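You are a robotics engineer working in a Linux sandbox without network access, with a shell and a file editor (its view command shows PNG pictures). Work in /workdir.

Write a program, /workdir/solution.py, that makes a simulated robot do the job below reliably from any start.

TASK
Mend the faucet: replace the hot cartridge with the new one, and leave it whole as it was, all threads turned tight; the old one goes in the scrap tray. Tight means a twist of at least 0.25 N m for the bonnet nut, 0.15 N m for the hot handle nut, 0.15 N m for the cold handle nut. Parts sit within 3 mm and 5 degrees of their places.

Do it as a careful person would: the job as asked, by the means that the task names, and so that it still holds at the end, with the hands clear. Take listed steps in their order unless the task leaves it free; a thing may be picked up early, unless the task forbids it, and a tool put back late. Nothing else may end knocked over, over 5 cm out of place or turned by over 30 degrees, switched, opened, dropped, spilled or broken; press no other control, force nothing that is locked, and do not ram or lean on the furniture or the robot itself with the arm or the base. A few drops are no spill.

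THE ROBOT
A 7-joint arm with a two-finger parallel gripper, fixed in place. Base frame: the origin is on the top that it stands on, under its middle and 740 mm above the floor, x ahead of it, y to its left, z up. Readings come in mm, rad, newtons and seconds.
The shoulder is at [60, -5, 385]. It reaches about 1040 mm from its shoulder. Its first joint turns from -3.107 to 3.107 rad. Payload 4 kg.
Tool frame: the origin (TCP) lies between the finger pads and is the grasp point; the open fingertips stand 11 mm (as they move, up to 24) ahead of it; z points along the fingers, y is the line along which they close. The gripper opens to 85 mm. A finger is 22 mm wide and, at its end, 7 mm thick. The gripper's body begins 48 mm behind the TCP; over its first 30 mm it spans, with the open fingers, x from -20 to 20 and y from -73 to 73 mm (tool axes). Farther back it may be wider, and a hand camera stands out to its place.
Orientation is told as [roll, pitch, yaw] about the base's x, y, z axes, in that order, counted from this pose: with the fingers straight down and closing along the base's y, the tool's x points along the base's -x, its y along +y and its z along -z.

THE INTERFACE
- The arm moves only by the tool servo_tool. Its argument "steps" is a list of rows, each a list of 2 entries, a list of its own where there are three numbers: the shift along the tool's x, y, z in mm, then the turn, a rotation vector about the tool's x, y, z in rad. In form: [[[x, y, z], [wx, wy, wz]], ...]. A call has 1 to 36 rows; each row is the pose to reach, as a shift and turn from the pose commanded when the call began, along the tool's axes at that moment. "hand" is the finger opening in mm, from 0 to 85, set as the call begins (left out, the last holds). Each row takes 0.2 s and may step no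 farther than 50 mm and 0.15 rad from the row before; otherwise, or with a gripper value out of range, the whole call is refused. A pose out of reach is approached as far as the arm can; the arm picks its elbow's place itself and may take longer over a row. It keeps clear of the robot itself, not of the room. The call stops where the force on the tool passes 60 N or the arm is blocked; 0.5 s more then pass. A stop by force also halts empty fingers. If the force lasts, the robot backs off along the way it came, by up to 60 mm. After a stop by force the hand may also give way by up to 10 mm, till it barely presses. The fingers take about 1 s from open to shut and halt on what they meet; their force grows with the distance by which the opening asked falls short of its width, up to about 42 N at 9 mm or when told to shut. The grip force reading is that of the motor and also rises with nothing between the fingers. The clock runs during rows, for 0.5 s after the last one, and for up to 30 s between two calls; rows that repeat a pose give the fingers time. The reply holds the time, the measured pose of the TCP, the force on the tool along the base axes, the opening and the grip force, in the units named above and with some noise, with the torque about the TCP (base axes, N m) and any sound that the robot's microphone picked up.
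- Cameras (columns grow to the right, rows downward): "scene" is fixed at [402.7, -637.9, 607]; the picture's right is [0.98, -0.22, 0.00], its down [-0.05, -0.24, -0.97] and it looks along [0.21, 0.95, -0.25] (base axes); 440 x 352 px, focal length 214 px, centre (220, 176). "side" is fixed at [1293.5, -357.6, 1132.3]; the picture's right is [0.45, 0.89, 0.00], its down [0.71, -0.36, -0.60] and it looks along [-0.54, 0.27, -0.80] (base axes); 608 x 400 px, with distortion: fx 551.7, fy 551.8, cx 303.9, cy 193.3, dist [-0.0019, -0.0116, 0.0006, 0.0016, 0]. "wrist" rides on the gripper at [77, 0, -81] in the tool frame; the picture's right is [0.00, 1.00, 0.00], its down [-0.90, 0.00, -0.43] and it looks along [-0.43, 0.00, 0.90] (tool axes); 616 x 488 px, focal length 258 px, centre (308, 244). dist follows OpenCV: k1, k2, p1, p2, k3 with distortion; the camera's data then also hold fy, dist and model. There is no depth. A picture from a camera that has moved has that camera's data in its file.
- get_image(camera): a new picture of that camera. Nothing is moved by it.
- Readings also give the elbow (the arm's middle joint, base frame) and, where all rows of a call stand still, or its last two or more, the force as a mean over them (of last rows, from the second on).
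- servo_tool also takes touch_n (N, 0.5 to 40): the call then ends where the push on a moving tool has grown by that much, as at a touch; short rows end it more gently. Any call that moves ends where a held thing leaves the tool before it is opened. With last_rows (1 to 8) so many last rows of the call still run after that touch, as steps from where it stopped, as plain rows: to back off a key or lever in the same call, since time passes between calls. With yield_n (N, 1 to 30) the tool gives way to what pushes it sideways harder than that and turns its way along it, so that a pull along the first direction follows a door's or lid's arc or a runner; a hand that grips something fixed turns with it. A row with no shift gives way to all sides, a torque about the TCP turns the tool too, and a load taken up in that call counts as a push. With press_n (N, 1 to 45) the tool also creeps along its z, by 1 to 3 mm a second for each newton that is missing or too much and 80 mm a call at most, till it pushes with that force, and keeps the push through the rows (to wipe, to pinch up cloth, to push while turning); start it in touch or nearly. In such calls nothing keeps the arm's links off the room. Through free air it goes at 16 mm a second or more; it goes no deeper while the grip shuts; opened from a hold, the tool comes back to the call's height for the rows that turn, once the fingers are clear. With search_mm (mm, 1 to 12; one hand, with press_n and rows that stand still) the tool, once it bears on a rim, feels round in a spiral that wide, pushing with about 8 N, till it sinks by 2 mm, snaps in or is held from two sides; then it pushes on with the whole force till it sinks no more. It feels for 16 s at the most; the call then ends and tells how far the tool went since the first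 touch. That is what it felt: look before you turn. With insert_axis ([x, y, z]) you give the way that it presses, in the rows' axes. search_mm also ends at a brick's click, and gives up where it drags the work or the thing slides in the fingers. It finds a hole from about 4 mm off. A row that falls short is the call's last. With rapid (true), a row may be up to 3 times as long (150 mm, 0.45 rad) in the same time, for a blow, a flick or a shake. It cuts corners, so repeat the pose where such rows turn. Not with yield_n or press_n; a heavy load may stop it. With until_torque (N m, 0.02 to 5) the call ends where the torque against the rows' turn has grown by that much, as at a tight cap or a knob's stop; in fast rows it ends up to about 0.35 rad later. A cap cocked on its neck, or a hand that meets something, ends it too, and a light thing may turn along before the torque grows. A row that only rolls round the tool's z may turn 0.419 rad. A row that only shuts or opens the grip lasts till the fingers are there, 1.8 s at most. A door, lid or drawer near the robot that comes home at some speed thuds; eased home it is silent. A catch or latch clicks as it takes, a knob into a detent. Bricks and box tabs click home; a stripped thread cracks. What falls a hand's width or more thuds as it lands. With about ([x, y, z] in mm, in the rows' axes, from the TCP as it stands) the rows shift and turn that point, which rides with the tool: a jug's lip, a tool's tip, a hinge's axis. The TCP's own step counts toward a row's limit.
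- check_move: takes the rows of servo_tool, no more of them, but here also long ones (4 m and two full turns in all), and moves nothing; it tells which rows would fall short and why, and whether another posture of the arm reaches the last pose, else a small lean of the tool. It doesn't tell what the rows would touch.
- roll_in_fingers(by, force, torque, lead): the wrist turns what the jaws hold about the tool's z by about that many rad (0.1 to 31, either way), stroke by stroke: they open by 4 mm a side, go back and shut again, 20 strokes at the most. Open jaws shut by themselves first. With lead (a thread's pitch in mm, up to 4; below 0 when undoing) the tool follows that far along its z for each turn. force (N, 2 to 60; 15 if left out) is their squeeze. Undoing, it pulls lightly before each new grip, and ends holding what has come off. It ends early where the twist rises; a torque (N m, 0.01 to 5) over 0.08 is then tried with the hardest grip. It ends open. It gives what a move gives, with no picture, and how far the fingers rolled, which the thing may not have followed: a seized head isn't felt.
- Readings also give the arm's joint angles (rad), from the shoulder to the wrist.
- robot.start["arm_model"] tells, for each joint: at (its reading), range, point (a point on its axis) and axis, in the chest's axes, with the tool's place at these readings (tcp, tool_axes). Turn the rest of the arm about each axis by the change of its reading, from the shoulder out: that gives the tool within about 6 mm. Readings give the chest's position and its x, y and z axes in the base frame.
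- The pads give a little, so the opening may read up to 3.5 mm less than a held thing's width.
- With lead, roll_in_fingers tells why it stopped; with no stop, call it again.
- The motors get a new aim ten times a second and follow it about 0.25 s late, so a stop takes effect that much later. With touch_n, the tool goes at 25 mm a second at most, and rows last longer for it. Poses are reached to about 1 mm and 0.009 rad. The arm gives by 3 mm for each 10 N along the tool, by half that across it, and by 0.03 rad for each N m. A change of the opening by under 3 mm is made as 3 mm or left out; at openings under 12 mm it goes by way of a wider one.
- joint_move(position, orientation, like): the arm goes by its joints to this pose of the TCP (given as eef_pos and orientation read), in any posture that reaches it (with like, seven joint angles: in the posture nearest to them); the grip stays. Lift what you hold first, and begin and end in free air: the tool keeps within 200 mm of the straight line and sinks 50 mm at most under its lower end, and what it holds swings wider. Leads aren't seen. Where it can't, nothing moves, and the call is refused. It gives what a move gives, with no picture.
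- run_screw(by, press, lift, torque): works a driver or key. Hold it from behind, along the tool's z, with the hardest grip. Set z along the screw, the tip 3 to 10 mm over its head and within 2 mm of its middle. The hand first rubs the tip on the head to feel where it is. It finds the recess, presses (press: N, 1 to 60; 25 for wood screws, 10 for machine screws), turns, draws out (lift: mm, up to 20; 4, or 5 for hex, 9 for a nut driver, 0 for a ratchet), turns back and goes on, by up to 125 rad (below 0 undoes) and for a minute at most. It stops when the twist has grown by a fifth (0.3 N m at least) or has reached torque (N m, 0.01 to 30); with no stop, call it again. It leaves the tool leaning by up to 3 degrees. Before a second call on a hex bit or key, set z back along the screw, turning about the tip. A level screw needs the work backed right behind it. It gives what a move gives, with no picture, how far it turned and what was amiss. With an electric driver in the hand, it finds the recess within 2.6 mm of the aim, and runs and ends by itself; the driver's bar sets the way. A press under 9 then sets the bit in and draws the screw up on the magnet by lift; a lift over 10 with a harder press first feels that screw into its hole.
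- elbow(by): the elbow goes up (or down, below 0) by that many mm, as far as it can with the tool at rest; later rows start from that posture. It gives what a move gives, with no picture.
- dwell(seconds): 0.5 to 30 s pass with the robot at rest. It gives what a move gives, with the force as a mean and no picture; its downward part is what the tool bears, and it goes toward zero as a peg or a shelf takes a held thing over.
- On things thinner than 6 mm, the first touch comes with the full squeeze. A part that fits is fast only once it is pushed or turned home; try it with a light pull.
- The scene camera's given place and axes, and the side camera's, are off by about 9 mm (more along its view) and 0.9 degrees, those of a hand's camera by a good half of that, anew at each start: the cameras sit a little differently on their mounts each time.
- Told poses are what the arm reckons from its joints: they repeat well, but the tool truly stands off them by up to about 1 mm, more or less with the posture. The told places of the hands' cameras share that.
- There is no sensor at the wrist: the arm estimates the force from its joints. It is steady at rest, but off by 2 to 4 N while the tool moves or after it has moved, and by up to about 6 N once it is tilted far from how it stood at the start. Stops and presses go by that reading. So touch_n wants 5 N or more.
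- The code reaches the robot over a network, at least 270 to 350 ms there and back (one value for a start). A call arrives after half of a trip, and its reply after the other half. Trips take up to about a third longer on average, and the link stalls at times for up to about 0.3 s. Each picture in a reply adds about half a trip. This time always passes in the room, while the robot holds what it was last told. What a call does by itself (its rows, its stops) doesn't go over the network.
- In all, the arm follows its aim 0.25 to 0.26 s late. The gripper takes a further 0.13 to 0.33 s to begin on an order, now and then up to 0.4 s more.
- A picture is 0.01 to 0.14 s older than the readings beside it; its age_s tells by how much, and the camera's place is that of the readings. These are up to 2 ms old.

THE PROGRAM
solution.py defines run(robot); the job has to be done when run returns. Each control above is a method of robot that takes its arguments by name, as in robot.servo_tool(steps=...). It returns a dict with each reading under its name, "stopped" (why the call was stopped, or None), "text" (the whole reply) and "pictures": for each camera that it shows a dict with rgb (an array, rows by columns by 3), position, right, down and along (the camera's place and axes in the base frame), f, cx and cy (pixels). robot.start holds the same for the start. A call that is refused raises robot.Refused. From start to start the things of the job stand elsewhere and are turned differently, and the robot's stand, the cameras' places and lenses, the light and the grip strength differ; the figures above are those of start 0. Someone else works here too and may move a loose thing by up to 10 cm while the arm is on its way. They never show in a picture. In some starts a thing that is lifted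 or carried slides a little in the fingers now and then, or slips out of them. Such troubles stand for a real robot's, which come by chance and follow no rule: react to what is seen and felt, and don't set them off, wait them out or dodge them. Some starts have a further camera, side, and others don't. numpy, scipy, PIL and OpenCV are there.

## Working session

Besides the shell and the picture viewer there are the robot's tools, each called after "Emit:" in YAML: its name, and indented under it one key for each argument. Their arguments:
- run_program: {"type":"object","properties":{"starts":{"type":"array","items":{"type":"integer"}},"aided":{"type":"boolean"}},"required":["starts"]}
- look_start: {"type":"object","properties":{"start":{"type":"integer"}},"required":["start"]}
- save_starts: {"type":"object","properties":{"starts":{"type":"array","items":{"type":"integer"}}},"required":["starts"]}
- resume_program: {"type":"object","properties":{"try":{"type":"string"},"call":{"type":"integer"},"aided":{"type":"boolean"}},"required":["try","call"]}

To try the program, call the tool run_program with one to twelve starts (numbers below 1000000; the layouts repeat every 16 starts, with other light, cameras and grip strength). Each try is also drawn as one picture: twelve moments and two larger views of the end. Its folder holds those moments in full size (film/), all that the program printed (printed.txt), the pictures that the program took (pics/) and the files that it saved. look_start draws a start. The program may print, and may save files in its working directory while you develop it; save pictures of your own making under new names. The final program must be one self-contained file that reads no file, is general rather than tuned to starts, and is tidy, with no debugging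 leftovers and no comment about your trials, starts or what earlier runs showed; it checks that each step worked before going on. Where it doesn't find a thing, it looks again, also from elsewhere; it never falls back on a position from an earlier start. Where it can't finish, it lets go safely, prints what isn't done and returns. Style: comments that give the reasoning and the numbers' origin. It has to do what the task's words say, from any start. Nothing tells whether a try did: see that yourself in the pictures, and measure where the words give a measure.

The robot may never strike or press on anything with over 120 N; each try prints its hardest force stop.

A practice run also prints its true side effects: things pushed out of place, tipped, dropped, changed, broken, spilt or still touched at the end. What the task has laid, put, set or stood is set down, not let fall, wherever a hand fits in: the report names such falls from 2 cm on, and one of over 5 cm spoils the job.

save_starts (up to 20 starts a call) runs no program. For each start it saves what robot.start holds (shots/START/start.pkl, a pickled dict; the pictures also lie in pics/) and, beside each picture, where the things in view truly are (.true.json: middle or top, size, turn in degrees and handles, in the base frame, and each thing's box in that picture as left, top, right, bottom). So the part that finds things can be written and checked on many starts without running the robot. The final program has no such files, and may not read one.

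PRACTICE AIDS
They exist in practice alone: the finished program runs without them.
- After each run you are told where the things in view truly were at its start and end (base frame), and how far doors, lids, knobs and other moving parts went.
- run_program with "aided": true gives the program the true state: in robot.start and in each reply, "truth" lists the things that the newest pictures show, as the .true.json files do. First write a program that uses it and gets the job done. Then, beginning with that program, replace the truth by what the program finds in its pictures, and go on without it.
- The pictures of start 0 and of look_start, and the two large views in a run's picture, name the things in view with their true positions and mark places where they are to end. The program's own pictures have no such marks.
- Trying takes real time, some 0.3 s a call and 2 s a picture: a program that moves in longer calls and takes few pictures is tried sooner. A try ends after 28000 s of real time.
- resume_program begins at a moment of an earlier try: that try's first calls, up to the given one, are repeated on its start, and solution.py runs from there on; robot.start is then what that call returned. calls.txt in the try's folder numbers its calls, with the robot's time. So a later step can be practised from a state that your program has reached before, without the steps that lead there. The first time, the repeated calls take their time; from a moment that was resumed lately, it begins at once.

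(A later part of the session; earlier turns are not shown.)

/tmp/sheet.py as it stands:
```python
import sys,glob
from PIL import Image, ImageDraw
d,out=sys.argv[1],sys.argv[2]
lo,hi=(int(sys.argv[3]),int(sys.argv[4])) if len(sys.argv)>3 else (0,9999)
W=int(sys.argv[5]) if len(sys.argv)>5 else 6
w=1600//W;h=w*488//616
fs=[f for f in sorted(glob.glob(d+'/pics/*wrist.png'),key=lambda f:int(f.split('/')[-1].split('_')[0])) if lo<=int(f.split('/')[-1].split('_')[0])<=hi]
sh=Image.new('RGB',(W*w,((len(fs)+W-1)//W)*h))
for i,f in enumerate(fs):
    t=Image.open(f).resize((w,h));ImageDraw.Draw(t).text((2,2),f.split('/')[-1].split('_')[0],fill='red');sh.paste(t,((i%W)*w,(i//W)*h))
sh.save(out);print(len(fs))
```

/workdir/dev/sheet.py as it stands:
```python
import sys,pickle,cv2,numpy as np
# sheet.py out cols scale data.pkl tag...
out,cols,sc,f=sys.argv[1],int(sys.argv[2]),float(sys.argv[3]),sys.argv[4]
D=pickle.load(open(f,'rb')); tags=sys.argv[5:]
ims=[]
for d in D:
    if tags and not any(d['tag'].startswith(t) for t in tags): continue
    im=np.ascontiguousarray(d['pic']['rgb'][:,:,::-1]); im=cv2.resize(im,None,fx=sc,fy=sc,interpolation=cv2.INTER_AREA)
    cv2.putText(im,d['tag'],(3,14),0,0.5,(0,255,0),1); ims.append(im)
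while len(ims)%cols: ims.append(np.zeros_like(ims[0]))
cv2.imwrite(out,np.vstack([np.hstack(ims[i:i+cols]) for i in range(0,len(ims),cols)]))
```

Emit:
run_program:
  starts: [5001,5002,5003,5004,5005,5006,5007,5008,5009,5010,5011,5012]

```text
start 5001: the program ran to its end; ended at 1014 s after 474 calls; force stops 0; side effects: none; picture: runs/054_start5001/film.png
truly, at the start (base frame, mm): new cartridge middle [398.0, 254.0, 40.0], turned 173.0 degrees; trim bell middle [395.0, 169.0, 83.0], turned 45.0 degrees; cross handle middle [395.0, 169.0, 121.0], turned 45.0 degrees; trim bell middle [538.0, 312.0, 83.0], turned 45.0 degrees; cross handle middle [538.0, 312.0, 121.0], turned 45.0 degrees; hot handle nut middle [395.0, 169.0, 135.0], turned 45.0 degrees; cold handle nut middle [538.0, 312.0, 135.0], turned 45.0 degrees; scrap tray inside top [714.0, 430.0, 4.0], turned 74.0 degrees; leaflet middle [277.0, 392.0, 133.0], turned 45.0 degrees
truly, at the end (base frame, mm): new cartridge middle [395.0, 170.0, 95.0], turned -98.0 degrees; trim bell middle [396.0, 169.0, 83.0], turned 45.0 degrees; cross handle middle [395.0, 170.0, 121.0], turned 46.0 degrees; trim bell middle [538.0, 312.0, 83.0], turned 45.0 degrees; cross handle middle [538.0, 312.0, 121.0], turned 45.0 degrees; hot handle nut middle [395.0, 169.0, 135.0], turned 6.0 degrees; cold handle nut middle [538.0, 312.0, 135.0], turned 38.0 degrees; hot cartridge middle [704.0, 435.0, 44.0], turned 43.0 degrees; scrap tray inside top [714.0, 430.0, 4.0], turned 74.0 degrees; leaflet middle [277.0, 392.0, 133.0], turned 45.0 degrees; scrap tray middle [714.0, 430.0, 14.0], turned 74.0 degrees
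The faucet is mended.

start 5002: the program ran to its end; ended at 1145 s after 476 calls; force stops 0; side effects: none; picture: runs/054_start5002/film.png
truly, at the start (base frame, mm): new cartridge middle [583.0, -102.0, 40.0], turned -109.0 degrees; trim bell middle [299.0, -10.0, 83.0], turned 0.0 degrees; cross handle middle [299.0, -10.0, 121.0], turned 0.0 degrees; trim bell middle [501.0, -10.0, 83.0], turned 0.0 degrees; cross handle middle [501.0, -10.0, 121.0], turned 0.0 degrees; hot handle nut middle [299.0, -10.0, 135.0], turned 0.0 degrees; cold handle nut middle [501.0, -10.0, 135.0], turned 0.0 degrees; scrap tray inside top [684.0, 165.0, 4.0], turned 36.0 degrees; leaflet middle [323.0, 346.0, 133.0], turned -2.0 degrees; scrap tray middle [684.0, 165.0, 14.0], turned 36.0 degrees
truly, at the end (base frame, mm): new cartridge middle [299.0, -10.0, 95.0], turned -110.0 degrees; trim bell middle [299.0, -10.0, 83.0], turned 0.0 degrees; cross handle middle [300.0, -10.0, 121.0], turned -92.0 degrees; trim bell middle [501.0, -10.0, 83.0], turned 0.0 degrees; cross handle middle [501.0, -10.0, 121.0], turned 0.0 degrees; hot handle nut middle [299.0, -10.0, 135.0], turned 43.0 degrees; cold handle nut middle [501.0, -10.0, 135.0], turned -1.0 degrees; hot cartridge middle [685.0, 164.0, 44.0], turned 0.0 degrees; scrap tray inside top [684.0, 165.0, 4.0], turned 36.0 degrees; scrap tray middle [684.0, 165.0, 14.0], turned 36.0 degrees
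While taking off the bonnet nut: it slipped out of the fingers.
While fitting the cross handle: it slipped out of the fingers.
While fitting the cross handle: it slipped out of the fingers.
While fitting the handle nut: it has slid in the fingers.
While fitting the handle nut: it slipped out of the fingers.
The faucet is mended.

start 5003: the program ran to its end; ended at 953 s after 388 calls; force stops 0; side effects: none; picture: runs/054_start5003/film.png
truly, at the start (base frame, mm): new cartridge middle [430.0, 303.0, 40.0], turned 104.0 degrees; trim bell middle [325.0, 310.0, 83.0], turned 45.0 degrees; cross handle middle [325.0, 310.0, 121.0], turned 45.0 degrees; trim bell middle [467.0, 453.0, 83.0], turned 45.0 degrees; cross handle middle [467.0, 453.0, 121.0], turned 45.0 degrees; hot handle nut middle [325.0, 310.0, 135.0], turned 45.0 degrees; cold handle nut middle [467.0, 453.0, 135.0], turned 45.0 degrees; scrap tray inside top [621.0, 589.0, 4.0], turned -118.0 degrees; leaflet middle [31.0, 428.0, 133.0], turned 31.0 degrees
truly, at the end (base frame, mm): new cartridge middle [325.0, 310.0, 95.0], turned 88.0 degrees; trim bell middle [325.0, 310.0, 83.0], turned 45.0 degrees; cross handle middle [325.0, 310.0, 121.0], turned 44.0 degrees; trim bell middle [467.0, 453.0, 83.0], turned 45.0 degrees; cross handle middle [467.0, 453.0, 121.0], turned 45.0 degrees; hot handle nut middle [325.0, 310.0, 135.0], turned 13.0 degrees; cold handle nut middle [467.0, 453.0, 135.0], turned 39.0 degrees; hot cartridge middle [601.0, 557.0, 44.0], turned 46.0 degrees; scrap tray inside top [621.0, 589.0, 4.0], turned -118.0 degrees; scrap tray middle [621.0, 589.0, 14.0], turned -118.0 degrees
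The faucet is mended.

start 5004: the program ran to its end; ended at 899 s after 369 calls; force stops 0; side effects: none; picture: runs/054_start5004/film.png
truly, at the start (base frame, mm): new cartridge middle [807.0, 15.0, 40.0], turned -129.0 degrees; trim bell middle [449.0, 40.0, 83.0], turned 0.0 degrees; cross handle middle [449.0, 40.0, 121.0], turned 0.0 degrees; trim bell middle [651.0, 40.0, 83.0], turned 0.0 degrees; cross handle middle [651.0, 40.0, 121.0], turned 0.0 degrees; hot handle nut middle [449.0, 40.0, 135.0], turned 0.0 degrees; cold handle nut middle [651.0, 40.0, 135.0], turned 0.0 degrees; scrap tray inside top [872.0, 134.0, 4.0], turned -25.0 degrees
truly, at the end (base frame, mm): new cartridge middle [450.0, 40.0, 95.0], turned -129.0 degrees; trim bell middle [449.0, 40.0, 83.0], turned 0.0 degrees; cross handle middle [450.0, 40.0, 121.0], turned 1.0 degrees; trim bell middle [651.0, 40.0, 83.0], turned 0.0 degrees; cross handle middle [651.0, 40.0, 121.0], turned 0.0 degrees; hot handle nut middle [449.0, 40.0, 135.0], turned -34.0 degrees; cold handle nut middle [651.0, 40.0, 135.0], turned -2.0 degrees; hot cartridge middle [827.0, 125.0, 44.0], turned 0.0 degrees; scrap tray inside top [872.0, 134.0, 4.0], turned -25.0 degrees; scrap tray middle [872.0, 134.0, 14.0], turned -25.0 degrees; leaflet middle [472.0, 316.0, 133.0], turned 5.0 degrees
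The faucet is mended.

start 5005: the program ran to its end; ended at 1746 s after 818 calls; force stops 0; side effects: none; picture: runs/054_start5005/film.png
truly, at the start (base frame, mm): new cartridge middle [777.0, -176.0, 40.0], turned 97.0 degrees; trim bell middle [499.0, -60.0, 83.0], turned 0.0 degrees; cross handle middle [499.0, -60.0, 121.0], turned 0.0 degrees; trim bell middle [701.0, -60.0, 83.0], turned 0.0 degrees; cross handle middle [701.0, -60.0, 121.0], turned 0.0 degrees; hot handle nut middle [499.0, -60.0, 135.0], turned 0.0 degrees; cold handle nut middle [701.0, -60.0, 135.0], turned 0.0 degrees; scrap tray inside top [848.0, 26.0, 4.0], turned -69.0 degrees
truly, at the end (base frame, mm): new cartridge middle [499.0, -60.0, 95.0], turned 97.0 degrees; trim bell middle [499.0, -61.0, 83.0], turned 23.0 degrees; cross handle middle [499.0, -60.0, 121.0], turned 1.0 degrees; trim bell middle [701.0, -60.0, 83.0], turned 0.0 degrees; cross handle middle [701.0, -60.0, 121.0], turned 0.0 degrees; hot handle nut middle [499.0, -60.0, 135.0], turned 46.0 degrees; cold handle nut middle [701.0, -60.0, 135.0], turned -5.0 degrees; hot cartridge middle [834.0, 41.0, 44.0], turned -1.0 degrees; scrap tray inside top [848.0, 26.0, 4.0], turned -69.0 degrees; scrap tray middle [848.0, 26.0, 14.0], turned -69.0 degrees
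While fitting the trim bell: it slipped out of the fingers.
While fitting the trim bell: it slipped out of the fingers.
While fitting the trim bell: it slipped out of the fingers.
While fitting the handle nut: it has slid in the fingers.
While fitting the handle nut: it slipped out of the fingers.
While fitting the handle nut: it slipped out of the fingers.
While fitting the handle nut: the arm was stopped in free air: out of reach.
While fitting the handle nut: the arm was stopped in free air: out of reach.
The faucet is mended.

start 5006: the program ran to its end; ended at 1352 s after 499 calls; force stops 0; side effects: none; picture: runs/054_start5006/film.png
truly, at the start (base frame, mm): new cartridge middle [789.0, -155.0, 40.0], turned -132.0 degrees; trim bell middle [399.0, -60.0, 83.0], turned 0.0 degrees; cross handle middle [399.0, -60.0, 121.0], turned 0.0 degrees; trim bell middle [601.0, -60.0, 83.0], turned 0.0 degrees; cross handle middle [601.0, -60.0, 121.0], turned 0.0 degrees; hot handle nut middle [399.0, -60.0, 135.0], turned 0.0 degrees; cold handle nut middle [601.0, -60.0, 135.0], turned 0.0 degrees; scrap tray inside top [793.0, 104.0, 4.0], turned -22.0 degrees
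truly, at the end (base frame, mm): new cartridge middle [399.0, -60.0, 96.0], turned -126.0 degrees; trim bell middle [148.0, 35.0, 24.0], turned 152.0 degrees; cross handle middle [312.0, 68.0, 7.0], turned 35.0 degrees; trim bell middle [601.0, -60.0, 83.0], turned 0.0 degrees; cross handle middle [601.0, -60.0, 121.0], turned 0.0 degrees; bonnet nut middle [399.0, -60.0, 79.0], turned 8.0 degrees; hot handle nut middle [339.0, 147.0, 7.0], turned -21.0 degrees; cold handle nut middle [601.0, -60.0, 135.0], turned 0.0 degrees; hot cartridge middle [779.0, 112.0, 44.0], turned 0.0 degrees; scrap tray inside top [793.0, 104.0, 4.0], turned -22.0 degrees
While taking off the handle nut: it slipped out of the fingers.
While taking off the trim bell: it slipped out of the fingers.
While fitting the new cartridge: it slipped out of the fingers.
Stopped: the trim bell was not found. Not done: fitting the trim bell, fitting the cross handle, fitting the handle nut, checking the cold handle nut.

start 5007: the program ran to its end; ended at 966 s after 399 calls; force stops 0; side effects: none; picture: runs/054_start5007/film.png
truly, at the start (base frame, mm): new cartridge middle [828.0, -96.0, 40.0], turned -131.0 degrees; trim bell middle [399.0, -10.0, 83.0], turned 0.0 degrees; cross handle middle [399.0, -10.0, 121.0], turned 0.0 degrees; trim bell middle [601.0, -10.0, 83.0], turned 0.0 degrees; cross handle middle [601.0, -10.0, 121.0], turned 0.0 degrees; hot handle nut middle [399.0, -10.0, 135.0], turned 0.0 degrees; cold handle nut middle [601.0, -10.0, 135.0], turned 0.0 degrees; scrap tray inside top [760.0, 91.0, 4.0], turned 172.0 degrees; leaflet middle [416.0, 238.0, 133.0], turned 8.0 degrees
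truly, at the end (base frame, mm): new cartridge middle [399.0, -11.0, 95.0], turned -131.0 degrees; trim bell middle [400.0, -11.0, 83.0], turned 0.0 degrees; cross handle middle [399.0, -11.0, 121.0], turned -3.0 degrees; trim bell middle [601.0, -10.0, 83.0], turned 0.0 degrees; cross handle middle [601.0, -10.0, 121.0], turned 0.0 degrees; hot handle nut middle [399.0, -10.0, 135.0], turned -16.0 degrees; cold handle nut middle [601.0, -10.0, 135.0], turned -3.0 degrees; hot cartridge middle [764.0, 92.0, 44.0], turned 0.0 degrees; scrap tray inside top [760.0, 91.0, 4.0], turned 172.0 degrees; scrap tray middle [760.0, 91.0, 14.0], turned 172.0 degrees; leaflet middle [416.0, 238.0, 133.0], turned 8.0 degrees
The faucet is mended.

start 5008: the program ran to its end; ended at 852 s after 361 calls; force stops 0; side effects: none; picture: runs/054_start5008/film.png
truly, at the start (base frame, mm): new cartridge middle [747.0, 84.0, 40.0], turned 94.0 degrees; trim bell middle [449.0, 40.0, 83.0], turned 0.0 degrees; cross handle middle [449.0, 40.0, 121.0], turned 0.0 degrees; trim bell middle [651.0, 40.0, 83.0], turned 0.0 degrees; cross handle middle [651.0, 40.0, 121.0], turned 0.0 degrees; hot handle nut middle [449.0, 40.0, 135.0], turned 0.0 degrees; cold handle nut middle [651.0, 40.0, 135.0], turned 0.0 degrees; scrap tray inside top [894.0, 72.0, 4.0], turned 15.0 degrees; leaflet middle [370.0, 375.0, 133.0], turned 15.0 degrees
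truly, at the end (base frame, mm): new cartridge middle [449.0, 40.0, 95.0], turned 95.0 degrees; trim bell middle [449.0, 40.0, 83.0], turned 0.0 degrees; cross handle middle [449.0, 40.0, 121.0], turned -1.0 degrees; trim bell middle [651.0, 40.0, 83.0], turned 0.0 degrees; cross handle middle [651.0, 40.0, 121.0], turned 0.0 degrees; hot handle nut middle [449.0, 40.0, 135.0], turned -17.0 degrees; cold handle nut middle [651.0, 40.0, 135.0], turned 0.0 degrees; hot cartridge middle [878.0, 69.0, 44.0], turned 0.0 degrees; scrap tray inside top [894.0, 72.0, 4.0], turned 15.0 degrees; scrap tray middle [894.0, 72.0, 14.0], turned 15.0 degrees
The faucet is mended.

start 5009: the program ran to its end; ended at 1169 s after 575 calls; force stops 0; side effects: none; picture: runs/054_start5009/film.png
truly, at the start (base frame, mm): new cartridge middle [786.0, -204.0, 40.0], turned -87.0 degrees; trim bell middle [449.0, -110.0, 83.0], turned 0.0 degrees; cross handle middle [449.0, -110.0, 121.0], turned 0.0 degrees; trim bell middle [651.0, -110.0, 83.0], turned 0.0 degrees; cross handle middle [651.0, -110.0, 121.0], turned 0.0 degrees; hot handle nut middle [449.0, -110.0, 135.0], turned 0.0 degrees; cold handle nut middle [651.0, -110.0, 135.0], turned 0.0 degrees; scrap tray inside top [828.0, 33.0, 4.0], turned 7.0 degrees
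truly, at the end (base frame, mm): new cartridge middle [449.0, -110.0, 95.0], turned -45.0 degrees; trim bell middle [449.0, -110.0, 83.0], turned 0.0 degrees; cross handle middle [449.0, -110.0, 121.0], turned 0.0 degrees; trim bell middle [651.0, -110.0, 83.0], turned 0.0 degrees; cross handle middle [651.0, -110.0, 121.0], turned 0.0 degrees; hot handle nut middle [449.0, -110.0, 135.0], turned -18.0 degrees; cold handle nut middle [651.0, -110.0, 135.0], turned -5.0 degrees; hot cartridge middle [791.0, 56.0, 44.0], turned 0.0 degrees; scrap tray inside top [828.0, 33.0, 4.0], turned 7.0 degrees; scrap tray middle [828.0, 33.0, 14.0], turned 7.0 degrees
While fitting the new cartridge: it slipped out of the fingers.
While fitting the new cartridge: it slipped out of the fingers.
The faucet is mended.

start 5010: the program ran to its end; ended at 867 s after 357 calls; force stops 0; side effects: none; picture: runs/054_start5010/film.png
truly, at the start (base frame, mm): new cartridge middle [679.0, -39.0, 40.0], turned -18.0 degrees; trim bell middle [399.0, 40.0, 83.0], turned 0.0 degrees; cross handle middle [399.0, 40.0, 121.0], turned 0.0 degrees; trim bell middle [601.0, 40.0, 83.0], turned 0.0 degrees; cross handle middle [601.0, 40.0, 121.0], turned 0.0 degrees; hot handle nut middle [399.0, 40.0, 135.0], turned 0.0 degrees; cold handle nut middle [601.0, 40.0, 135.0], turned 0.0 degrees; scrap tray inside top [820.0, 87.0, 4.0], turned -32.0 degrees
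truly, at the end (base frame, mm): new cartridge middle [400.0, 40.0, 95.0], turned -18.0 degrees; trim bell middle [399.0, 39.0, 83.0], turned 0.0 degrees; cross handle middle [400.0, 40.0, 121.0], turned 0.0 degrees; trim bell middle [601.0, 40.0, 83.0], turned 0.0 degrees; cross handle middle [601.0, 40.0, 121.0], turned 0.0 degrees; hot handle nut middle [399.0, 40.0, 135.0], turned -28.0 degrees; cold handle nut middle [601.0, 40.0, 135.0], turned -6.0 degrees; hot cartridge middle [782.0, 98.0, 44.0], turned 0.0 degrees; scrap tray inside top [820.0, 87.0, 4.0], turned -32.0 degrees; scrap tray middle [820.0, 87.0, 14.0], turned -32.0 degrees
The faucet is mended.

start 5011: the program ran to its end; ended at 848 s after 360 calls; force stops 0; side effects: none; picture: runs/054_start5011/film.png
truly, at the start (base frame, mm): new cartridge middle [710.0, -22.0, 40.0], turned 145.0 degrees; trim bell middle [399.0, 40.0, 83.0], turned 0.0 degrees; cross handle middle [399.0, 40.0, 121.0], turned 0.0 degrees; trim bell middle [601.0, 40.0, 83.0], turned 0.0 degrees; cross handle middle [601.0, 40.0, 121.0], turned 0.0 degrees; hot handle nut middle [399.0, 40.0, 135.0], turned 0.0 degrees; cold handle nut middle [601.0, 40.0, 135.0], turned 0.0 degrees; scrap tray inside top [814.0, 170.0, 4.0], turned 2.0 degrees; leaflet middle [320.0, 405.0, 133.0], turned 11.0 degrees
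truly, at the end (base frame, mm): new cartridge middle [400.0, 40.0, 95.0], turned 145.0 degrees; trim bell middle [399.0, 40.0, 83.0], turned 0.0 degrees; cross handle middle [399.0, 40.0, 121.0], turned 1.0 degrees; trim bell middle [601.0, 40.0, 83.0], turned 0.0 degrees; cross handle middle [601.0, 40.0, 121.0], turned 0.0 degrees; hot handle nut middle [399.0, 40.0, 135.0], turned -15.0 degrees; cold handle nut middle [601.0, 40.0, 135.0], turned -7.0 degrees; hot cartridge middle [778.0, 144.0, 44.0], turned 1.0 degrees; scrap tray inside top [814.0, 170.0, 4.0], turned 2.0 degrees; scrap tray middle [814.0, 170.0, 14.0], turned 2.0 degrees
The faucet is mended.

start 5012: the program ran to its end; ended at 1078 s after 500 calls; force stops 0; side effects: none; picture: runs/054_start5012/film.png
truly, at the start (base frame, mm): new cartridge middle [624.0, -139.0, 40.0], turned 163.0 degrees; trim bell middle [679.0, -312.0, 83.0], turned 135.0 degrees; cross handle middle [679.0, -312.0, 121.0], turned 135.0 degrees; trim bell middle [537.0, -169.0, 83.0], turned 135.0 degrees; cross handle middle [537.0, -169.0, 121.0], turned 135.0 degrees; hot handle nut middle [679.0, -312.0, 135.0], turned 135.0 degrees; cold handle nut middle [537.0, -169.0, 135.0], turned 135.0 degrees; scrap tray inside top [324.0, -51.0, 4.0], turned 173.0 degrees
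truly, at the end (base frame, mm): new cartridge middle [679.0, -312.0, 95.0], turned -92.0 degrees; trim bell middle [680.0, -311.0, 83.0], turned 135.0 degrees; cross handle middle [680.0, -312.0, 121.0], turned 137.0 degrees; trim bell middle [537.0, -169.0, 83.0], turned 135.0 degrees; cross handle middle [537.0, -169.0, 121.0], turned 135.0 degrees; hot handle nut middle [679.0, -312.0, 135.0], turned 117.0 degrees; cold handle nut middle [537.0, -169.0, 135.0], turned 130.0 degrees; hot cartridge middle [326.0, -55.0, 44.0], turned 105.0 degrees; scrap tray inside top [324.0, -51.0, 4.0], turned 173.0 degrees; scrap tray middle [324.0, -51.0, 14.0], turned 173.0 degrees
The faucet is mended.
```

View /workdir/runs/054_start5006/film.png

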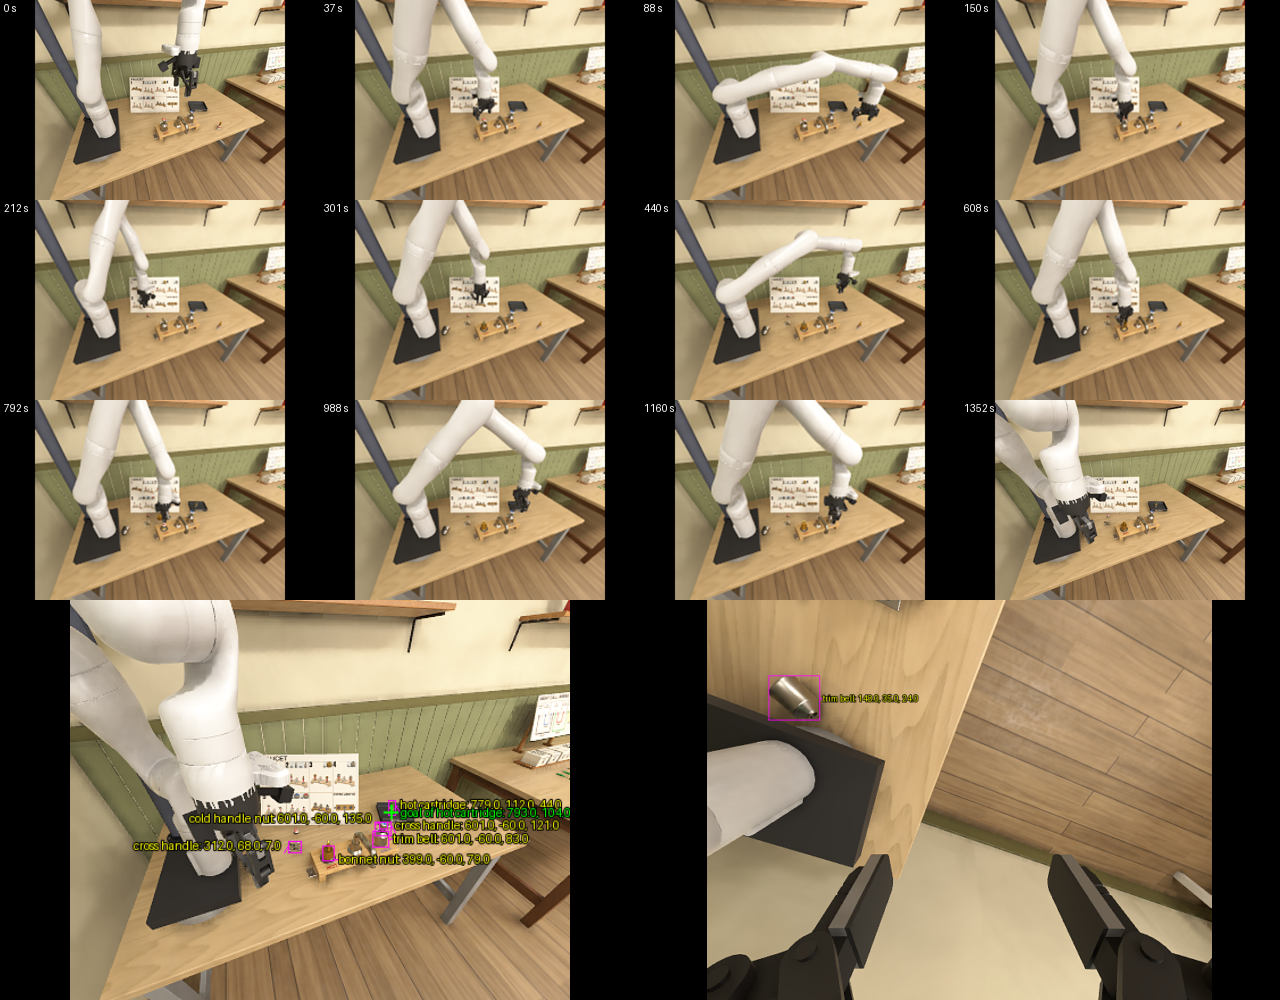

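```bash
cd /workdir && python3 /tmp/sheet.py runs/054_start5006 /tmp/s.png 100 9999 9; wc -l runs/054_start5006/calls.txt
```

```text
115
499 runs/054_start5006/calls.txt
```

View /tmp/s.png

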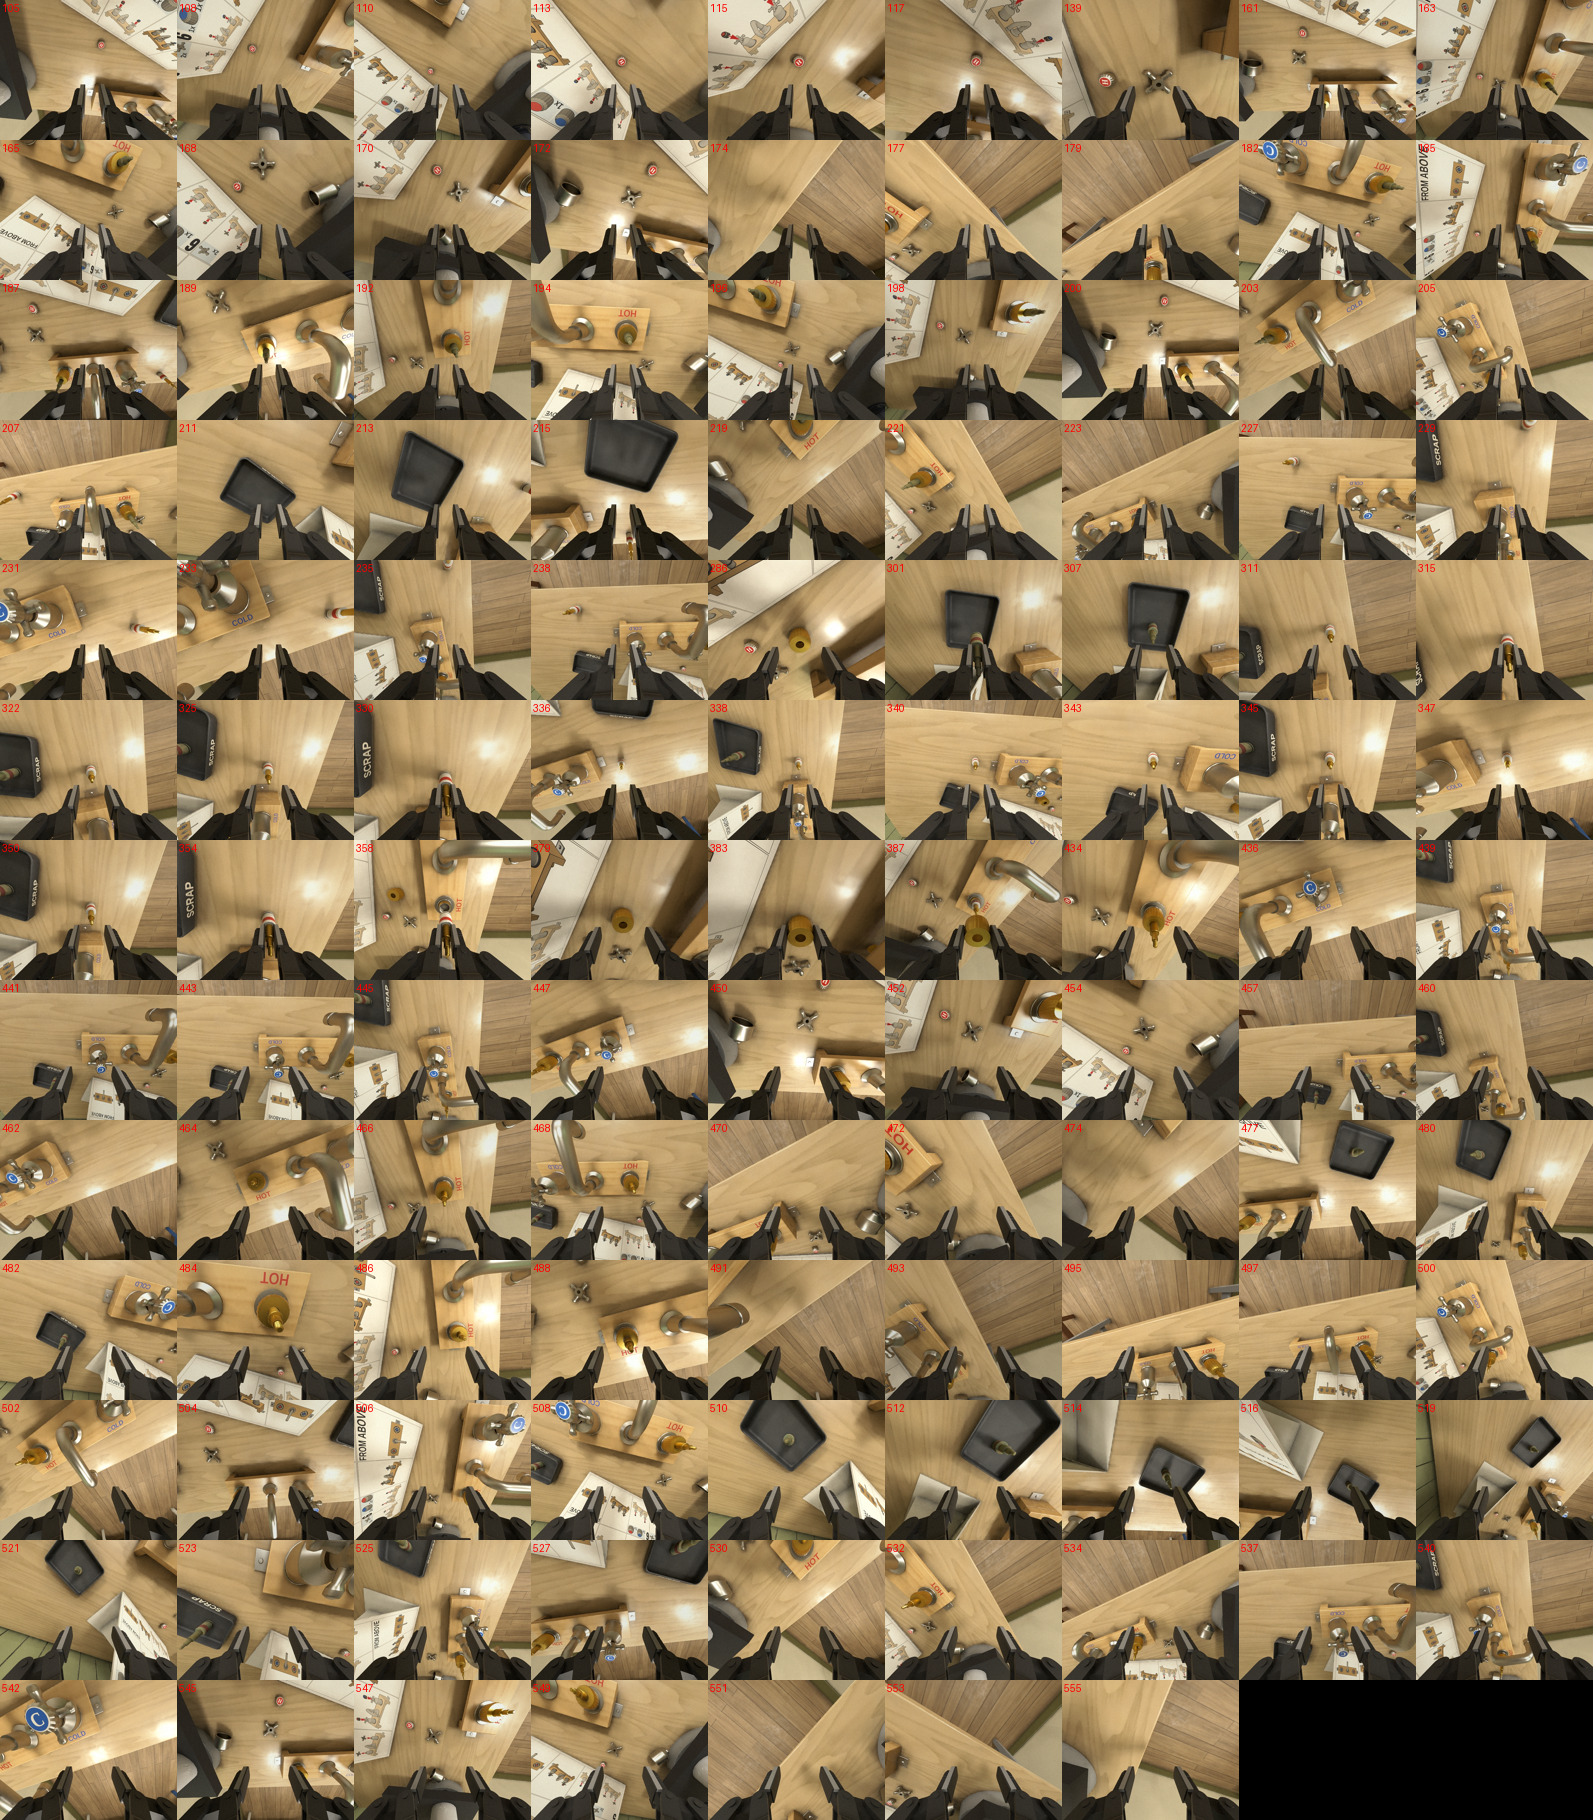

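```bash
cd /workdir && sed -n 1165,1562p solution.py
```

```text
    def off_centre(pose):
        x, _, z = pose.into(point) - CAMERA
        return abs(np.arctan2(-x, z) - 0.25)

    return min((hand_at(vec(*point[:2], height), 0, pitch) for pitch in np.arange(-0.3, 0.71, 0.1)), key=off_centre)


class Bench:
    """Where the things are, and what room they leave."""

    def __init__(self, faucet):
        self.faucet = faucet
        self.tray = self.leaflet = self.table_edge = None
        # Where the parts belong, and where those are that are neither held nor lost.
        self.seats = {part: faucet.raised(part.seat) for part in COVERS + (OLD, NEW)}
        self.places = {part: self.seats[part] for part in COVERS + (OLD,)}
        # Spots on the table from where a part could not be taken directly.
        self.bad_spots = []

    def on_valve(self, place):
        return np.linalg.norm((place.p - self.faucet.p)[:2]) < 15 and place.p[2] > 50

    def under_deck(self, points):
        """Whether the deck's board lies over any of the points."""
        board = deck_board(self.faucet)
        return ((board.distance(points * [1, 1, 0] + board.top * UP) < 1) & (points[:, 2] < board.pose.p[2])).any()

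    def in_tray(self, part):
        """All of it is within the walls."""
        x, y, z = abs(self.tray.into(self.places[part].out(part.points))).max(axis=0)
        return x < TRAY_HALF[0] and y < TRAY_HALF[1] and z < part.height + TRAY_RIM

    def solids(self, without=None):
        """All that stands on the table, but for one part."""
        return ([ROBOT_STAND] + faucet_solids(self.faucet)
                + (leaflet_solids(self.leaflet) if self.leaflet else [])
                + (tray_solids(self.tray) if self.tray else [])
                + [solid for part, place in self.places.items() if part is not without for solid in part.solids(place)])

    def tops(self):
        """What a fallen part can lie on."""
        return [TABLE, tray_floor(self.tray), deck_board(self.faucet)]

    # -- recognising

    def suspects(self, views, part):
        """Points where the pictures show something unknown, the most striking first."""
        xs, ys = np.arange(-420, 720, 3.0), np.arange(self.table_edge + 12, 420, 3.0)
        grid = self.faucet.out(np.stack([*np.meshgrid(xs, ys), np.zeros((len(ys), len(xs)))], axis=-1))
        solids = self.solids(without=part) + [tray_floor(self.tray)]
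        found = [spot for top in self.tops() for spot in odd_spots(views, grid, top, min(part.size, 22), solids)]
        return [point for _, point in sorted(found, key=lambda spot: -spot[0]) if np.linalg.norm(point) < 1000]

    def identify(self, views, part, guesses):
        """The best fit that starts from one of these places. On the valve it may rise, elsewhere slide."""
        def free(place):
            yaw = [0.15 * UP] if part.spoke or not on_end(place) else []
            return freedoms([5 * UP] if self.on_valve(place) else 3 * np.eye(3)[:2], yaw)

        fits = [refine(views, part, guess, free(guess), self.solids(without=part)) for guess in guesses]
        return max(fits, key=lambda fit: fit.score, default=NO_FIT)

    def refit(self, views, part):
        """The best fit within 20 mm of the part's noted place."""
        place, shifts = self.places[part], level_grid(np.zeros(3), 20, 2.0).reshape(-1, 3)
        best = shifts[sum(Sketch(view, part, place).score(freedoms(shifts), 1) for view in views).argmax()]
        return self.identify(views, part, [place, place.shifted(best)])

    def neighbours(self, part):
        """The loose parts within a hand's half width of this one, nearest first."""
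        middle = self.places[part].out(part.middle)
        gaps = {other: np.linalg.norm(place.out(other.middle) - middle) - other.radius - part.radius
                for other, place in self.places.items() if other is not part and not self.on_valve(place)}
        return sorted((other for other in gaps if gaps[other] < 55), key=gaps.get)

    def loosen(self, views, part, fit):
        """A part that leans on something fits clearly better once it is free to tilt and rise."""
        turns = 0.2 * fit.place.R.T[:2 + bool(part.spoke)]
        loose = refine(views, part, fit.place, freedoms(4 * np.eye(3), turns), self.solids(without=part))
        sunk = fit.place.out(part.points)[:, 2].min() - loose.place.out(part.points)[:, 2].min()
        return loose if loose.score > 1.15 * fit.score and sunk < 3 else fit

    def fit_at(self, views, part, point):
        """The best fit of the part at rest on whatever lies under the point."""
        top = max((top for top in self.tops() if top.top < point[2] and top.distance(vec(*point[:2], top.top)) < 1),
                  key=lambda top: top.top)
        solids, board = self.solids(without=part), deck_board(self.faucet)
        views = views_of(views, point, solids)
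        guesses = scan(views, part, vec(*point[:2], top.top), top, solids)
        if top is TABLE and board.distance(point) < 60:
            # It may lie partly under the deck; what that hides must not count against it.
            screened = [replace(view, screens=(board,)) for view in views]
            guesses += scan(screened, part, point * [1, 1, 0], top, solids)
        return self.identify(views, part, guesses)

    def fit_on_valve(self, views, part):
        """It may have dropped back over the stem, unless what it would hide there shows better than it does."""
        seat = self.seats[part]
        views = views_of(views, seat.out(part.height * UP), [])
        standing = [attitude for attitude in part.attitudes if attitude[2, 2] > 0.9] if views else []
        fit = self.identify(views, part, [Pose(seat.p + rise * UP, R) for rise in (2, 12) for R in standing[::2]])
        if fit.place and part not in COVERS:
            fit = self.loosen(views, part, fit)
        hidden = [(other, place) for other, place in self.places.items()
                  if other is not part and fit.place and part.contains(fit.place.into(place.out(other.middle)))]
        return fit if all(self.identify(views, other, [place]).score < fit.score for other, place in hidden) else NO_FIT

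    # -- ways for the hand

    def keeps_off_shelf(self, pose):
        """The arm's links reach up to 95 mm from the line between its joints; a lean swings the elbow aside."""
        links = np.linspace(elbow_of(pose), wrist_of(pose), 4)
        return wall_shelf(self.faucet).distance(links).min() > 110 + 150 * min(np.pi - pose.tilt, 0.5)

    def route(self, start, goal, points, roll):
        """Rows up, across and down for the points that ride on the tool, as low as the things on the way allow."""
        solids = self.solids() + [TABLE]
        for height in np.arange(min(start.p[2], goal.p[2]), HIGH + 120, 20):
            a, b = (pulled_into_reach(pose.raised(max(height - pose.p[2], 0))) for pose in (start, goal))
            across = [a] + sweep(a, b, 22, roll)
            if clearance(solids, across, points) >= 10 and all(map(self.keeps_off_shelf, across[1:])):
                return straight(start, a, 20) + across + straight(b, goal, 20)
        raise Mishap("there is no free way for the hand")

    def vantage(self, point, roll, distance):
        """A pose that shows the point just beyond the fingertips, from this far or as near as there is room."""
        solids = self.solids() + [TABLE]
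        for farther, pitch in product(np.arange(0, 250, 30), (0, 0.3)):
            R = facing(point, roll, pitch)
            pose = pulled_into_reach(Pose(point - R @ (CAMERA + (distance + farther) * vec(-0.3, 0, 0.95)), R))
            if clearance(solids, [pose], hand_points(85)) > 25:
                return pose if self.keeps_off_shelf(pose.raised(40)) else None
        return None

    def room_for(self, pose, grip):
        """What the open hand keeps from other things on its way to the pose."""
        if not in_reach(pose) or not self.keeps_off_shelf(pose.raised(100)):
            return -np.inf
        hover = pose.backed(grip.way_in)
        way = [pose, pose.backed(grip.way_in / 2), hover, hover.raised(30), hover.raised(70)]
        return min(clearance(self.solids(without=grip.part), way, hand_points(grip.opening)), ROOMY)

    # -- grips

    def plan(self, part, place, lean, aside=0.0, higher=0.0, turning=False, spare=12):
        """The best yaw for a grip of this kind, or None. The fingers close level and square to the part's axis."""
        tilt = place.tilt
        quarters = int(tilt > 2) if turning else round(tilt / (TURN / 4))
        if part.spoke:
            # Level pads hold it between its spokes. Leaning ones would ride over those, so they take their ends.
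            first, count = place.yaw + (tilt < STANDING and not lean) * TURN / 8, 4
        else:
            # A short part that lies can also be moved by its two faces.
            sides = 4 if part.height < 30 and abs(place.axis[2]) < 0.1 and not turning else 2
            first, count = (place.yaw, 24) if on_end(place) else (np.arctan2(*place.axis[1::-1]), sides)
        plans = []
        for yaw in first + np.arange(count) * TURN / count:
            R = tool_axes(yaw, lean)
            sideways = unit((R[:, 0] * (0.5 - lean) if on_end(place) else place.axis) * [1, 1, 0])
            # The handle cannot lie on its side; set on edge a little past upright, it tips onto its underside.
            turn = rot(swing(place.axis, (UP, unit(sideways + 0.25 * UP * bool(part.spoke)), -UP)[quarters]))
            pose, grip = grip_on(part, place, R, aside, higher, turn[2])
            grip = grip._replace(spare=spare)
            hand, body = pose.out(hand_points(round(grip.width))), place.out(part.points)
            if all((hand @ up).min() > (body @ up).min() for up in (UP, turn[2])):
                direct = turning or (tilt < STANDING and not (lean or aside or higher))
                plans.append(Plan(pose, grip, self.room_for(pose, grip), turn @ place.R, direct))
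        return max(plans, key=lambda plan: self.merit(plan, part in (HANDLE, BELL) and tilt < STANDING), default=None)

    def merit(self, plan, keeps_yaw):
        """Enough room comes first. A part that goes back turned as it was needs room for this grip on its seat too."""
        pose, grip, room = plan[:3]
        at_seat = self.room_for(self.seats[grip.part] @ grip.held.inverse(), grip) if keeps_yaw else 0
        return min(room, ENOUGH), room + max(at_seat, 0) / 2 - lean_and_roll(pose)[1] ** 2

    def strongest_plan(self, part, place):
        """The grip that leans the wrist nearest to the base, where its own weight loads the shoulder least."""
        grips = [grip_on(part, place, facing(place.p, roll, lean), higher=8)
                 for lean, roll in product(np.arange(0, 0.91, 0.05), np.arange(-0.6, 0.61, 0.15))]
        plans = (Plan(pose, grip, self.room_for(pose, grip), place.R, False)
                 for pose, grip in sorted(grips, key=lambda option: stretch(wrist_of(option[0]))))
        return next((plan for plan in plans if plan.room >= ENOUGH), None)

    def plans(self, part, place):
        """Ways to take the part that leave the hand some room: direct ones, then ever more awkward ones."""
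        # Stretched out to 690 the arm lifts only 13 N, and a cartridge's seals may hold with more.
        if part not in COVERS and self.on_valve(place) and stretch(place.p) > 520:
            yield from filter(None, [self.strongest_plan(part, place)])
            return
        standing = place.tilt < STANDING
        turning, asides = [] if standing else TURNING, (0,) if part.spoke else (0, 6, -6)
        holds = [(0, 10) if standing and part.height > 50 else (0,)]
        # A cartridge's body just fits under the deck. Pulled by the shank it would cock and jam there.
        if part not in COVERS and standing and self.under_deck(place.out(part.points)):
            holds.insert(0, (-24,))
        for highers, (spare, least) in product(holds, ((12, ENOUGH), (5, TIGHT))):
            kinds = sorted(product(LEANS, asides, highers), key=lambda kind: np.abs(kind) @ [1, 1 / 25, 1 / 30])
            plans = (self.plan(part, place, *kind, spare=spare) for kind in turning + kinds)
            yield from (plan for plan in plans if plan and plan.room >= least)

    def openness(self, part, points):
        """How far these points are from other things, from the table's edge and from the limits of easy reach."""
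        level, board = points * [1, 1, 0], deck_board(self.faucet)
        # The deck counts as a tall block, so that each step from under it is a gain.
        solids = self.solids(without=part) + [board._replace(pose=board.pose.raised(-150), height=300)]
        limits = [self.faucet.into(level)[:, 1] - self.table_edge, stretch(level) - 240, 730 - stretch(level)]
        return np.min([solid.distance(level + height * UP) for solid in solids for height in (5, 45)] + limits, axis=0)

    def strokes(self, part, place):
        """Where the fingertips start, their stroke, how far the part goes with it, and the opening on the way there.

        From behind, shut fingers push a part. From on top they can only roll it, half as far as they go themselves.
        A cartridge that lies can also be pinched by an end and dragged.
        """
        body, waist = place.out(part.points), place.out(part.waist * UP)
        level, low = vec(1, 1, 0), (body[:, 2].min() + 4) * UP
        for way, gain in product(ring(1, 12), (20, 40)):
            yield (waist - (((waist - body) @ way).max() + 14) * way) * level + low, (gain + 4) * way, gain * way, 0
        if on_end(place):
            return
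        for side, behind in product((1, -1), part.radius * vec(0.9, 0.5, 0)):
            way = side * unit(np.cross(place.axis, UP))
            yield waist - behind * way + 0.8 * part.radius * UP, (2 * behind + 14) * way, (behind + 7) * way, 0
        ends = () if part in COVERS else ((0, 60), (part.height, 40))
        for (height, opening), way, gain in product(ends, ring(1, 12), (10, 25, 45)):
            yield place.out(height * UP) * level + low, gain * way, gain * way, opening

    def ways_to_rake(self, part, place):
        """For a part that cannot be gripped: the strokes that free it most, each with a pose for its start."""
        solids, waist = self.solids(without=part), place.out([part.waist * UP])
        options = list(self.strokes(part, place))
        gains = self.openness(part, waist + [gain for _, _, gain, _ in options]) - self.openness(part, waist)
        touching = min(clearance(solids, [place], part.points), 0) - 1
        for tips, stroke, gain, opening in (options[index] for index in np.argsort(-gains) if gains[index] > 3):
            if clearance(solids, straight(place, place.shifted(gain), 5), part.points) < touching:
                continue
            for lean, roll in product((0, 0.35, -0.35, 0.7, -0.6), vec(0, 1, -1, 2, -2, 3, -3, 4, -4) * TURN / 12):
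                R = facing(tips, roll, lean)
                pose = Pose(tips + R @ [PAD_HALF * np.sign(lean), 0, -tip_lead(0)], R)
                rows = [pose.raised(90), pose.raised(40), pose, pose.shifted(stroke), pose.shifted(stroke).backed(30)]
                # Pads that meet an end up to about 45 degrees askew swing the light part square.
                if ((not opening or abs(R[:, 1] @ place.axis) < 0.75) and all(map(in_reach, rows[1:]))
                        and self.keeps_off_shelf(rows[0]) and clearance(solids, rows, hand_points(opening)) > TIGHT):
                    yield pose, stroke, gain, opening
                    break

    # -- places to put things

    def stances(self, grip, place):
        """Tool poses with the held part at the place, at any yaw that will do, best first: (pose, room)."""
        # The handle and the bell go back turned as they were, unless the wrist cannot turn that far.
        as_it_was = grip.part in (HANDLE, BELL) and self.on_valve(place)
        count, weight = 4 if as_it_was and grip.part.spoke else 24, 6 if as_it_was else 1
        options = []
        for spin in wrap(np.arange(count) * TURN / count):
            pose = leaned_into_reach(place.spun(spin, place.out(grip.part.middle)) @ grip.held.inverse())
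            room = self.room_for(pose, grip)
            options.append((weight * abs(spin) + lean_and_roll(pose)[1] ** 2 - room, pose, room))
        return [option[1:] for option in sorted(options, key=lambda option: option[0])]

    def free_spots(self, part, near):
        """Places on the table, best first: near the point, with room all round, and where nothing gets lost."""
        grid = np.array(list(product(np.arange(-400, 601, 15), np.arange(self.table_edge + 52, 320, 15), [0.0])))
        spots = self.faucet.out(grid)
        solids = self.solids(without=part) + [tray_floor(self.tray)]
        # The hand needs room over the new cartridge while all the rest stands about.
        solids += [post(self.places[NEW], 0, 0, 50, 0, 80)] if part is not NEW and NEW in self.places else []
        room = np.min([solid.distance(spots + height * UP) for solid in solids for height in (5, 50)], axis=0)
        reach = stretch(spots)
        cost = np.linalg.norm((spots - near)[:, :2], axis=1) + 3 * np.maximum(70 - room, 0)
        # What falls or tips over may roll a hand's length: off the table or, if it is low enough, under the deck.
        cost += 3 * np.maximum(130 - (grid[:, 1] - self.table_edge), 0)
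        if part is not BELL:
            cost += 2 * np.maximum(130 - block(self.faucet, (0, VALVE_SPACING), (-50, 50), (0, 1)).distance(spots), 0)
        for bad in self.bad_spots:
            cost += 400 * (np.linalg.norm((spots - bad)[:, :2], axis=1) < 40)
        usable = (room > 45) & (reach > REACH[0] + 15) & (reach < REACH[1] - 40)
        return spots[usable][np.argsort(cost[usable])]

    def table_stances(self, grip, rest, near):
        """For each free spot, the tool poses that rest the held part there."""
        for spot in self.free_spots(grip.part, near):
            yield [pose for pose, room in self.stances(grip, grip.part.resting(rest, spot)) if room >= 10]

    def parkings(self, grip, rest, near):
        """Tool poses that rest the held part on the table; first those from where it can be taken directly."""
        leads_on, second_best = {}, []

        def handy(place):
            if grip.part.spoke and not on_end(place):
                place = upright(place.p * [1, 1, 0])
            for kind in [(0,)] if place.tilt < STANDING else TURNING:
                plan = self.plan(grip.part, place, *kind)
                if plan and plan.room >= 8:
                    # Whether there is room to set the part down again after a turn only depends on the lean.
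                    if kind not in leads_on:
                        leads_on[kind] = kind not in TURNING or any(self.table_stances(plan.grip, plan.rest, near))
                    if leads_on[kind]:
                        return True
            return False

        for poses in self.table_stances(grip, rest, near):
            # Unless it ends upright, the way that it points decides whether it can be turned further.
            for pose in poses[:1] if rest[2, 2] > 0.9 else poses:
                if handy(pose @ grip.held):
                    yield pose
                else:
                    second_best.append(pose)
        yield from second_best

    def tray_stances(self, grip, rest):
        """Tool poses that rest the held part in the tray, from its middle outward."""
        spots = np.array(list(product((0, -20, 20, -40, 40), (0, -13, 13, -26, 26), [TRAY_FLOOR])))
        for spot in spots[np.argsort(np.linalg.norm(spots, axis=1))]:
            pose, room = self.stances(grip, grip.part.resting(rest, self.tray.out(spot)))[0]
            if room >= 8 and clearance(self.solids(without=grip.part), [pose], grip.body) >= 8:
                yield pose

    def way_out(self, start, grip):
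        """Rows that lift the held part by 60 mm, first sideways where something overhangs it."""
        start = start.raised(0 if self.under_deck(start.out(grip.body)) else 3)
        solids, hand, options = self.solids(), hand_points(round(grip.width)), []
        for shift in np.vstack([np.zeros(3)] + [ring(distance, 12) for distance in (10, 25, 45)]):
            aside = start.shifted(shift)
            rows = straight(start, aside, 5) + straight(aside, pulled_into_reach(aside.raised(60)), 10)
            room = min(clearance(solids, rows, hand), clearance(solids, rows, grip.body) + 4, 8)
            above = min(clearance(solids, rows[-6:] + [rows[-1].raised(50)], grip.body), 8)
            options.append((room + above - 0.03 * np.linalg.norm(shift), rows))
        return [start] + max(options, key=lambda option: option[0])[1]


# --------------------------------------------------------------------------------------------- job

# Both threads take four turns. A stroke of the wrist goes from this roll to its opposite.
THREAD_TURNS, STROKE_ROLL = 4, 2.2
# The share of its outline that a part's edges must match; it is 0.3 to 0.7 where the part is.
MATCH = 0.25
# The score that earns a close look, and the score that counts there, for each mm of a part's size. That is
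# half of what a part has in shadow.
HINT, EVIDENCE = 30.0, 5.0
# A held part may slide down unnoticed, by up to about the length of the pads; this much is kept free under it.
SLIDE = 35.0


class Job:
    """The robot at its work."""

    def __init__(self, robot):
        self.arm = Arm(robot)
        self.mount_error = upright([0, 0, 0])
        # The part that is being dealt with, the grip on it, and the attitude in which to set it down.
        self.bench = self.part = self.grip = self.rest = None

    # -- moving and looking

    def route(self, goal):
        """Rows to the goal that keep the hand, and what it holds, off all things."""
        points = hand_points(round(self.arm.opening))
        if self.grip:
            points = np.vstack([points, self.grip.body, self.grip.body - (SLIDE - 10) * self.arm.aim.R[2]])
        return self.bench.route(self.arm.aim, goal, points, self.arm.roll)

    def travel(self, goal):
        """Goes to the goal through free air, with the arm in its plain posture."""
        for _ in range(2):
            if self.arm.contorted:
                self.arm.unfold(self.bench.faucet.out([VALVE_SPACING / 2, 0, 0]))
            self.arm.glide(self.route(goal))
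            # Only with the fingers down does the work need the whole of the wrist's roll.
            if not self.arm.contorted or goal.axis[2] > -0.95:
                break

    def manages(self, pose, grip=None):
        """Whether the arm could go to the pose and back out. With the fingers down, its model is enough to tell."""
        if pose.axis[2] < -0.98:
            return True
        with suppress(Mishap):
            above, below = pulled_into_reach(pose.raised(SLIDE + 5)), pose.raised(-4)
            out = pulled_into_reach(pose.backed(grip.way_in if grip else 30))
            return self.arm.can_follow(self.route(above) + straight(above, below, 15) + straight(below, out, 15))
        return False

    def look(self):
        return View(self.arm.picture(), self.arm.pose, self.arm.opening, self.mount_error)

    def look_from(self, pose):
        """Until the faucet is found there is no plan of the table; the poses then are high over everything."""
        if self.bench:
            self.travel(pose)
        else:
            self.arm.glide(sweep(self.arm.aim, pose, 35, self.arm.roll))
        return self.look()

    def look_round(self, point, distance):
        """Pictures of the point from three sides, as far as there is room for the hand."""
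        rolls = vec(1.4, 0, -1.4) * (1 if self.arm.roll > 0 else -1)
        poses = [self.bench.vantage(point, roll, distance) for roll in rolls]
        return [self.look_from(pose) for pose in poses if pose]
```

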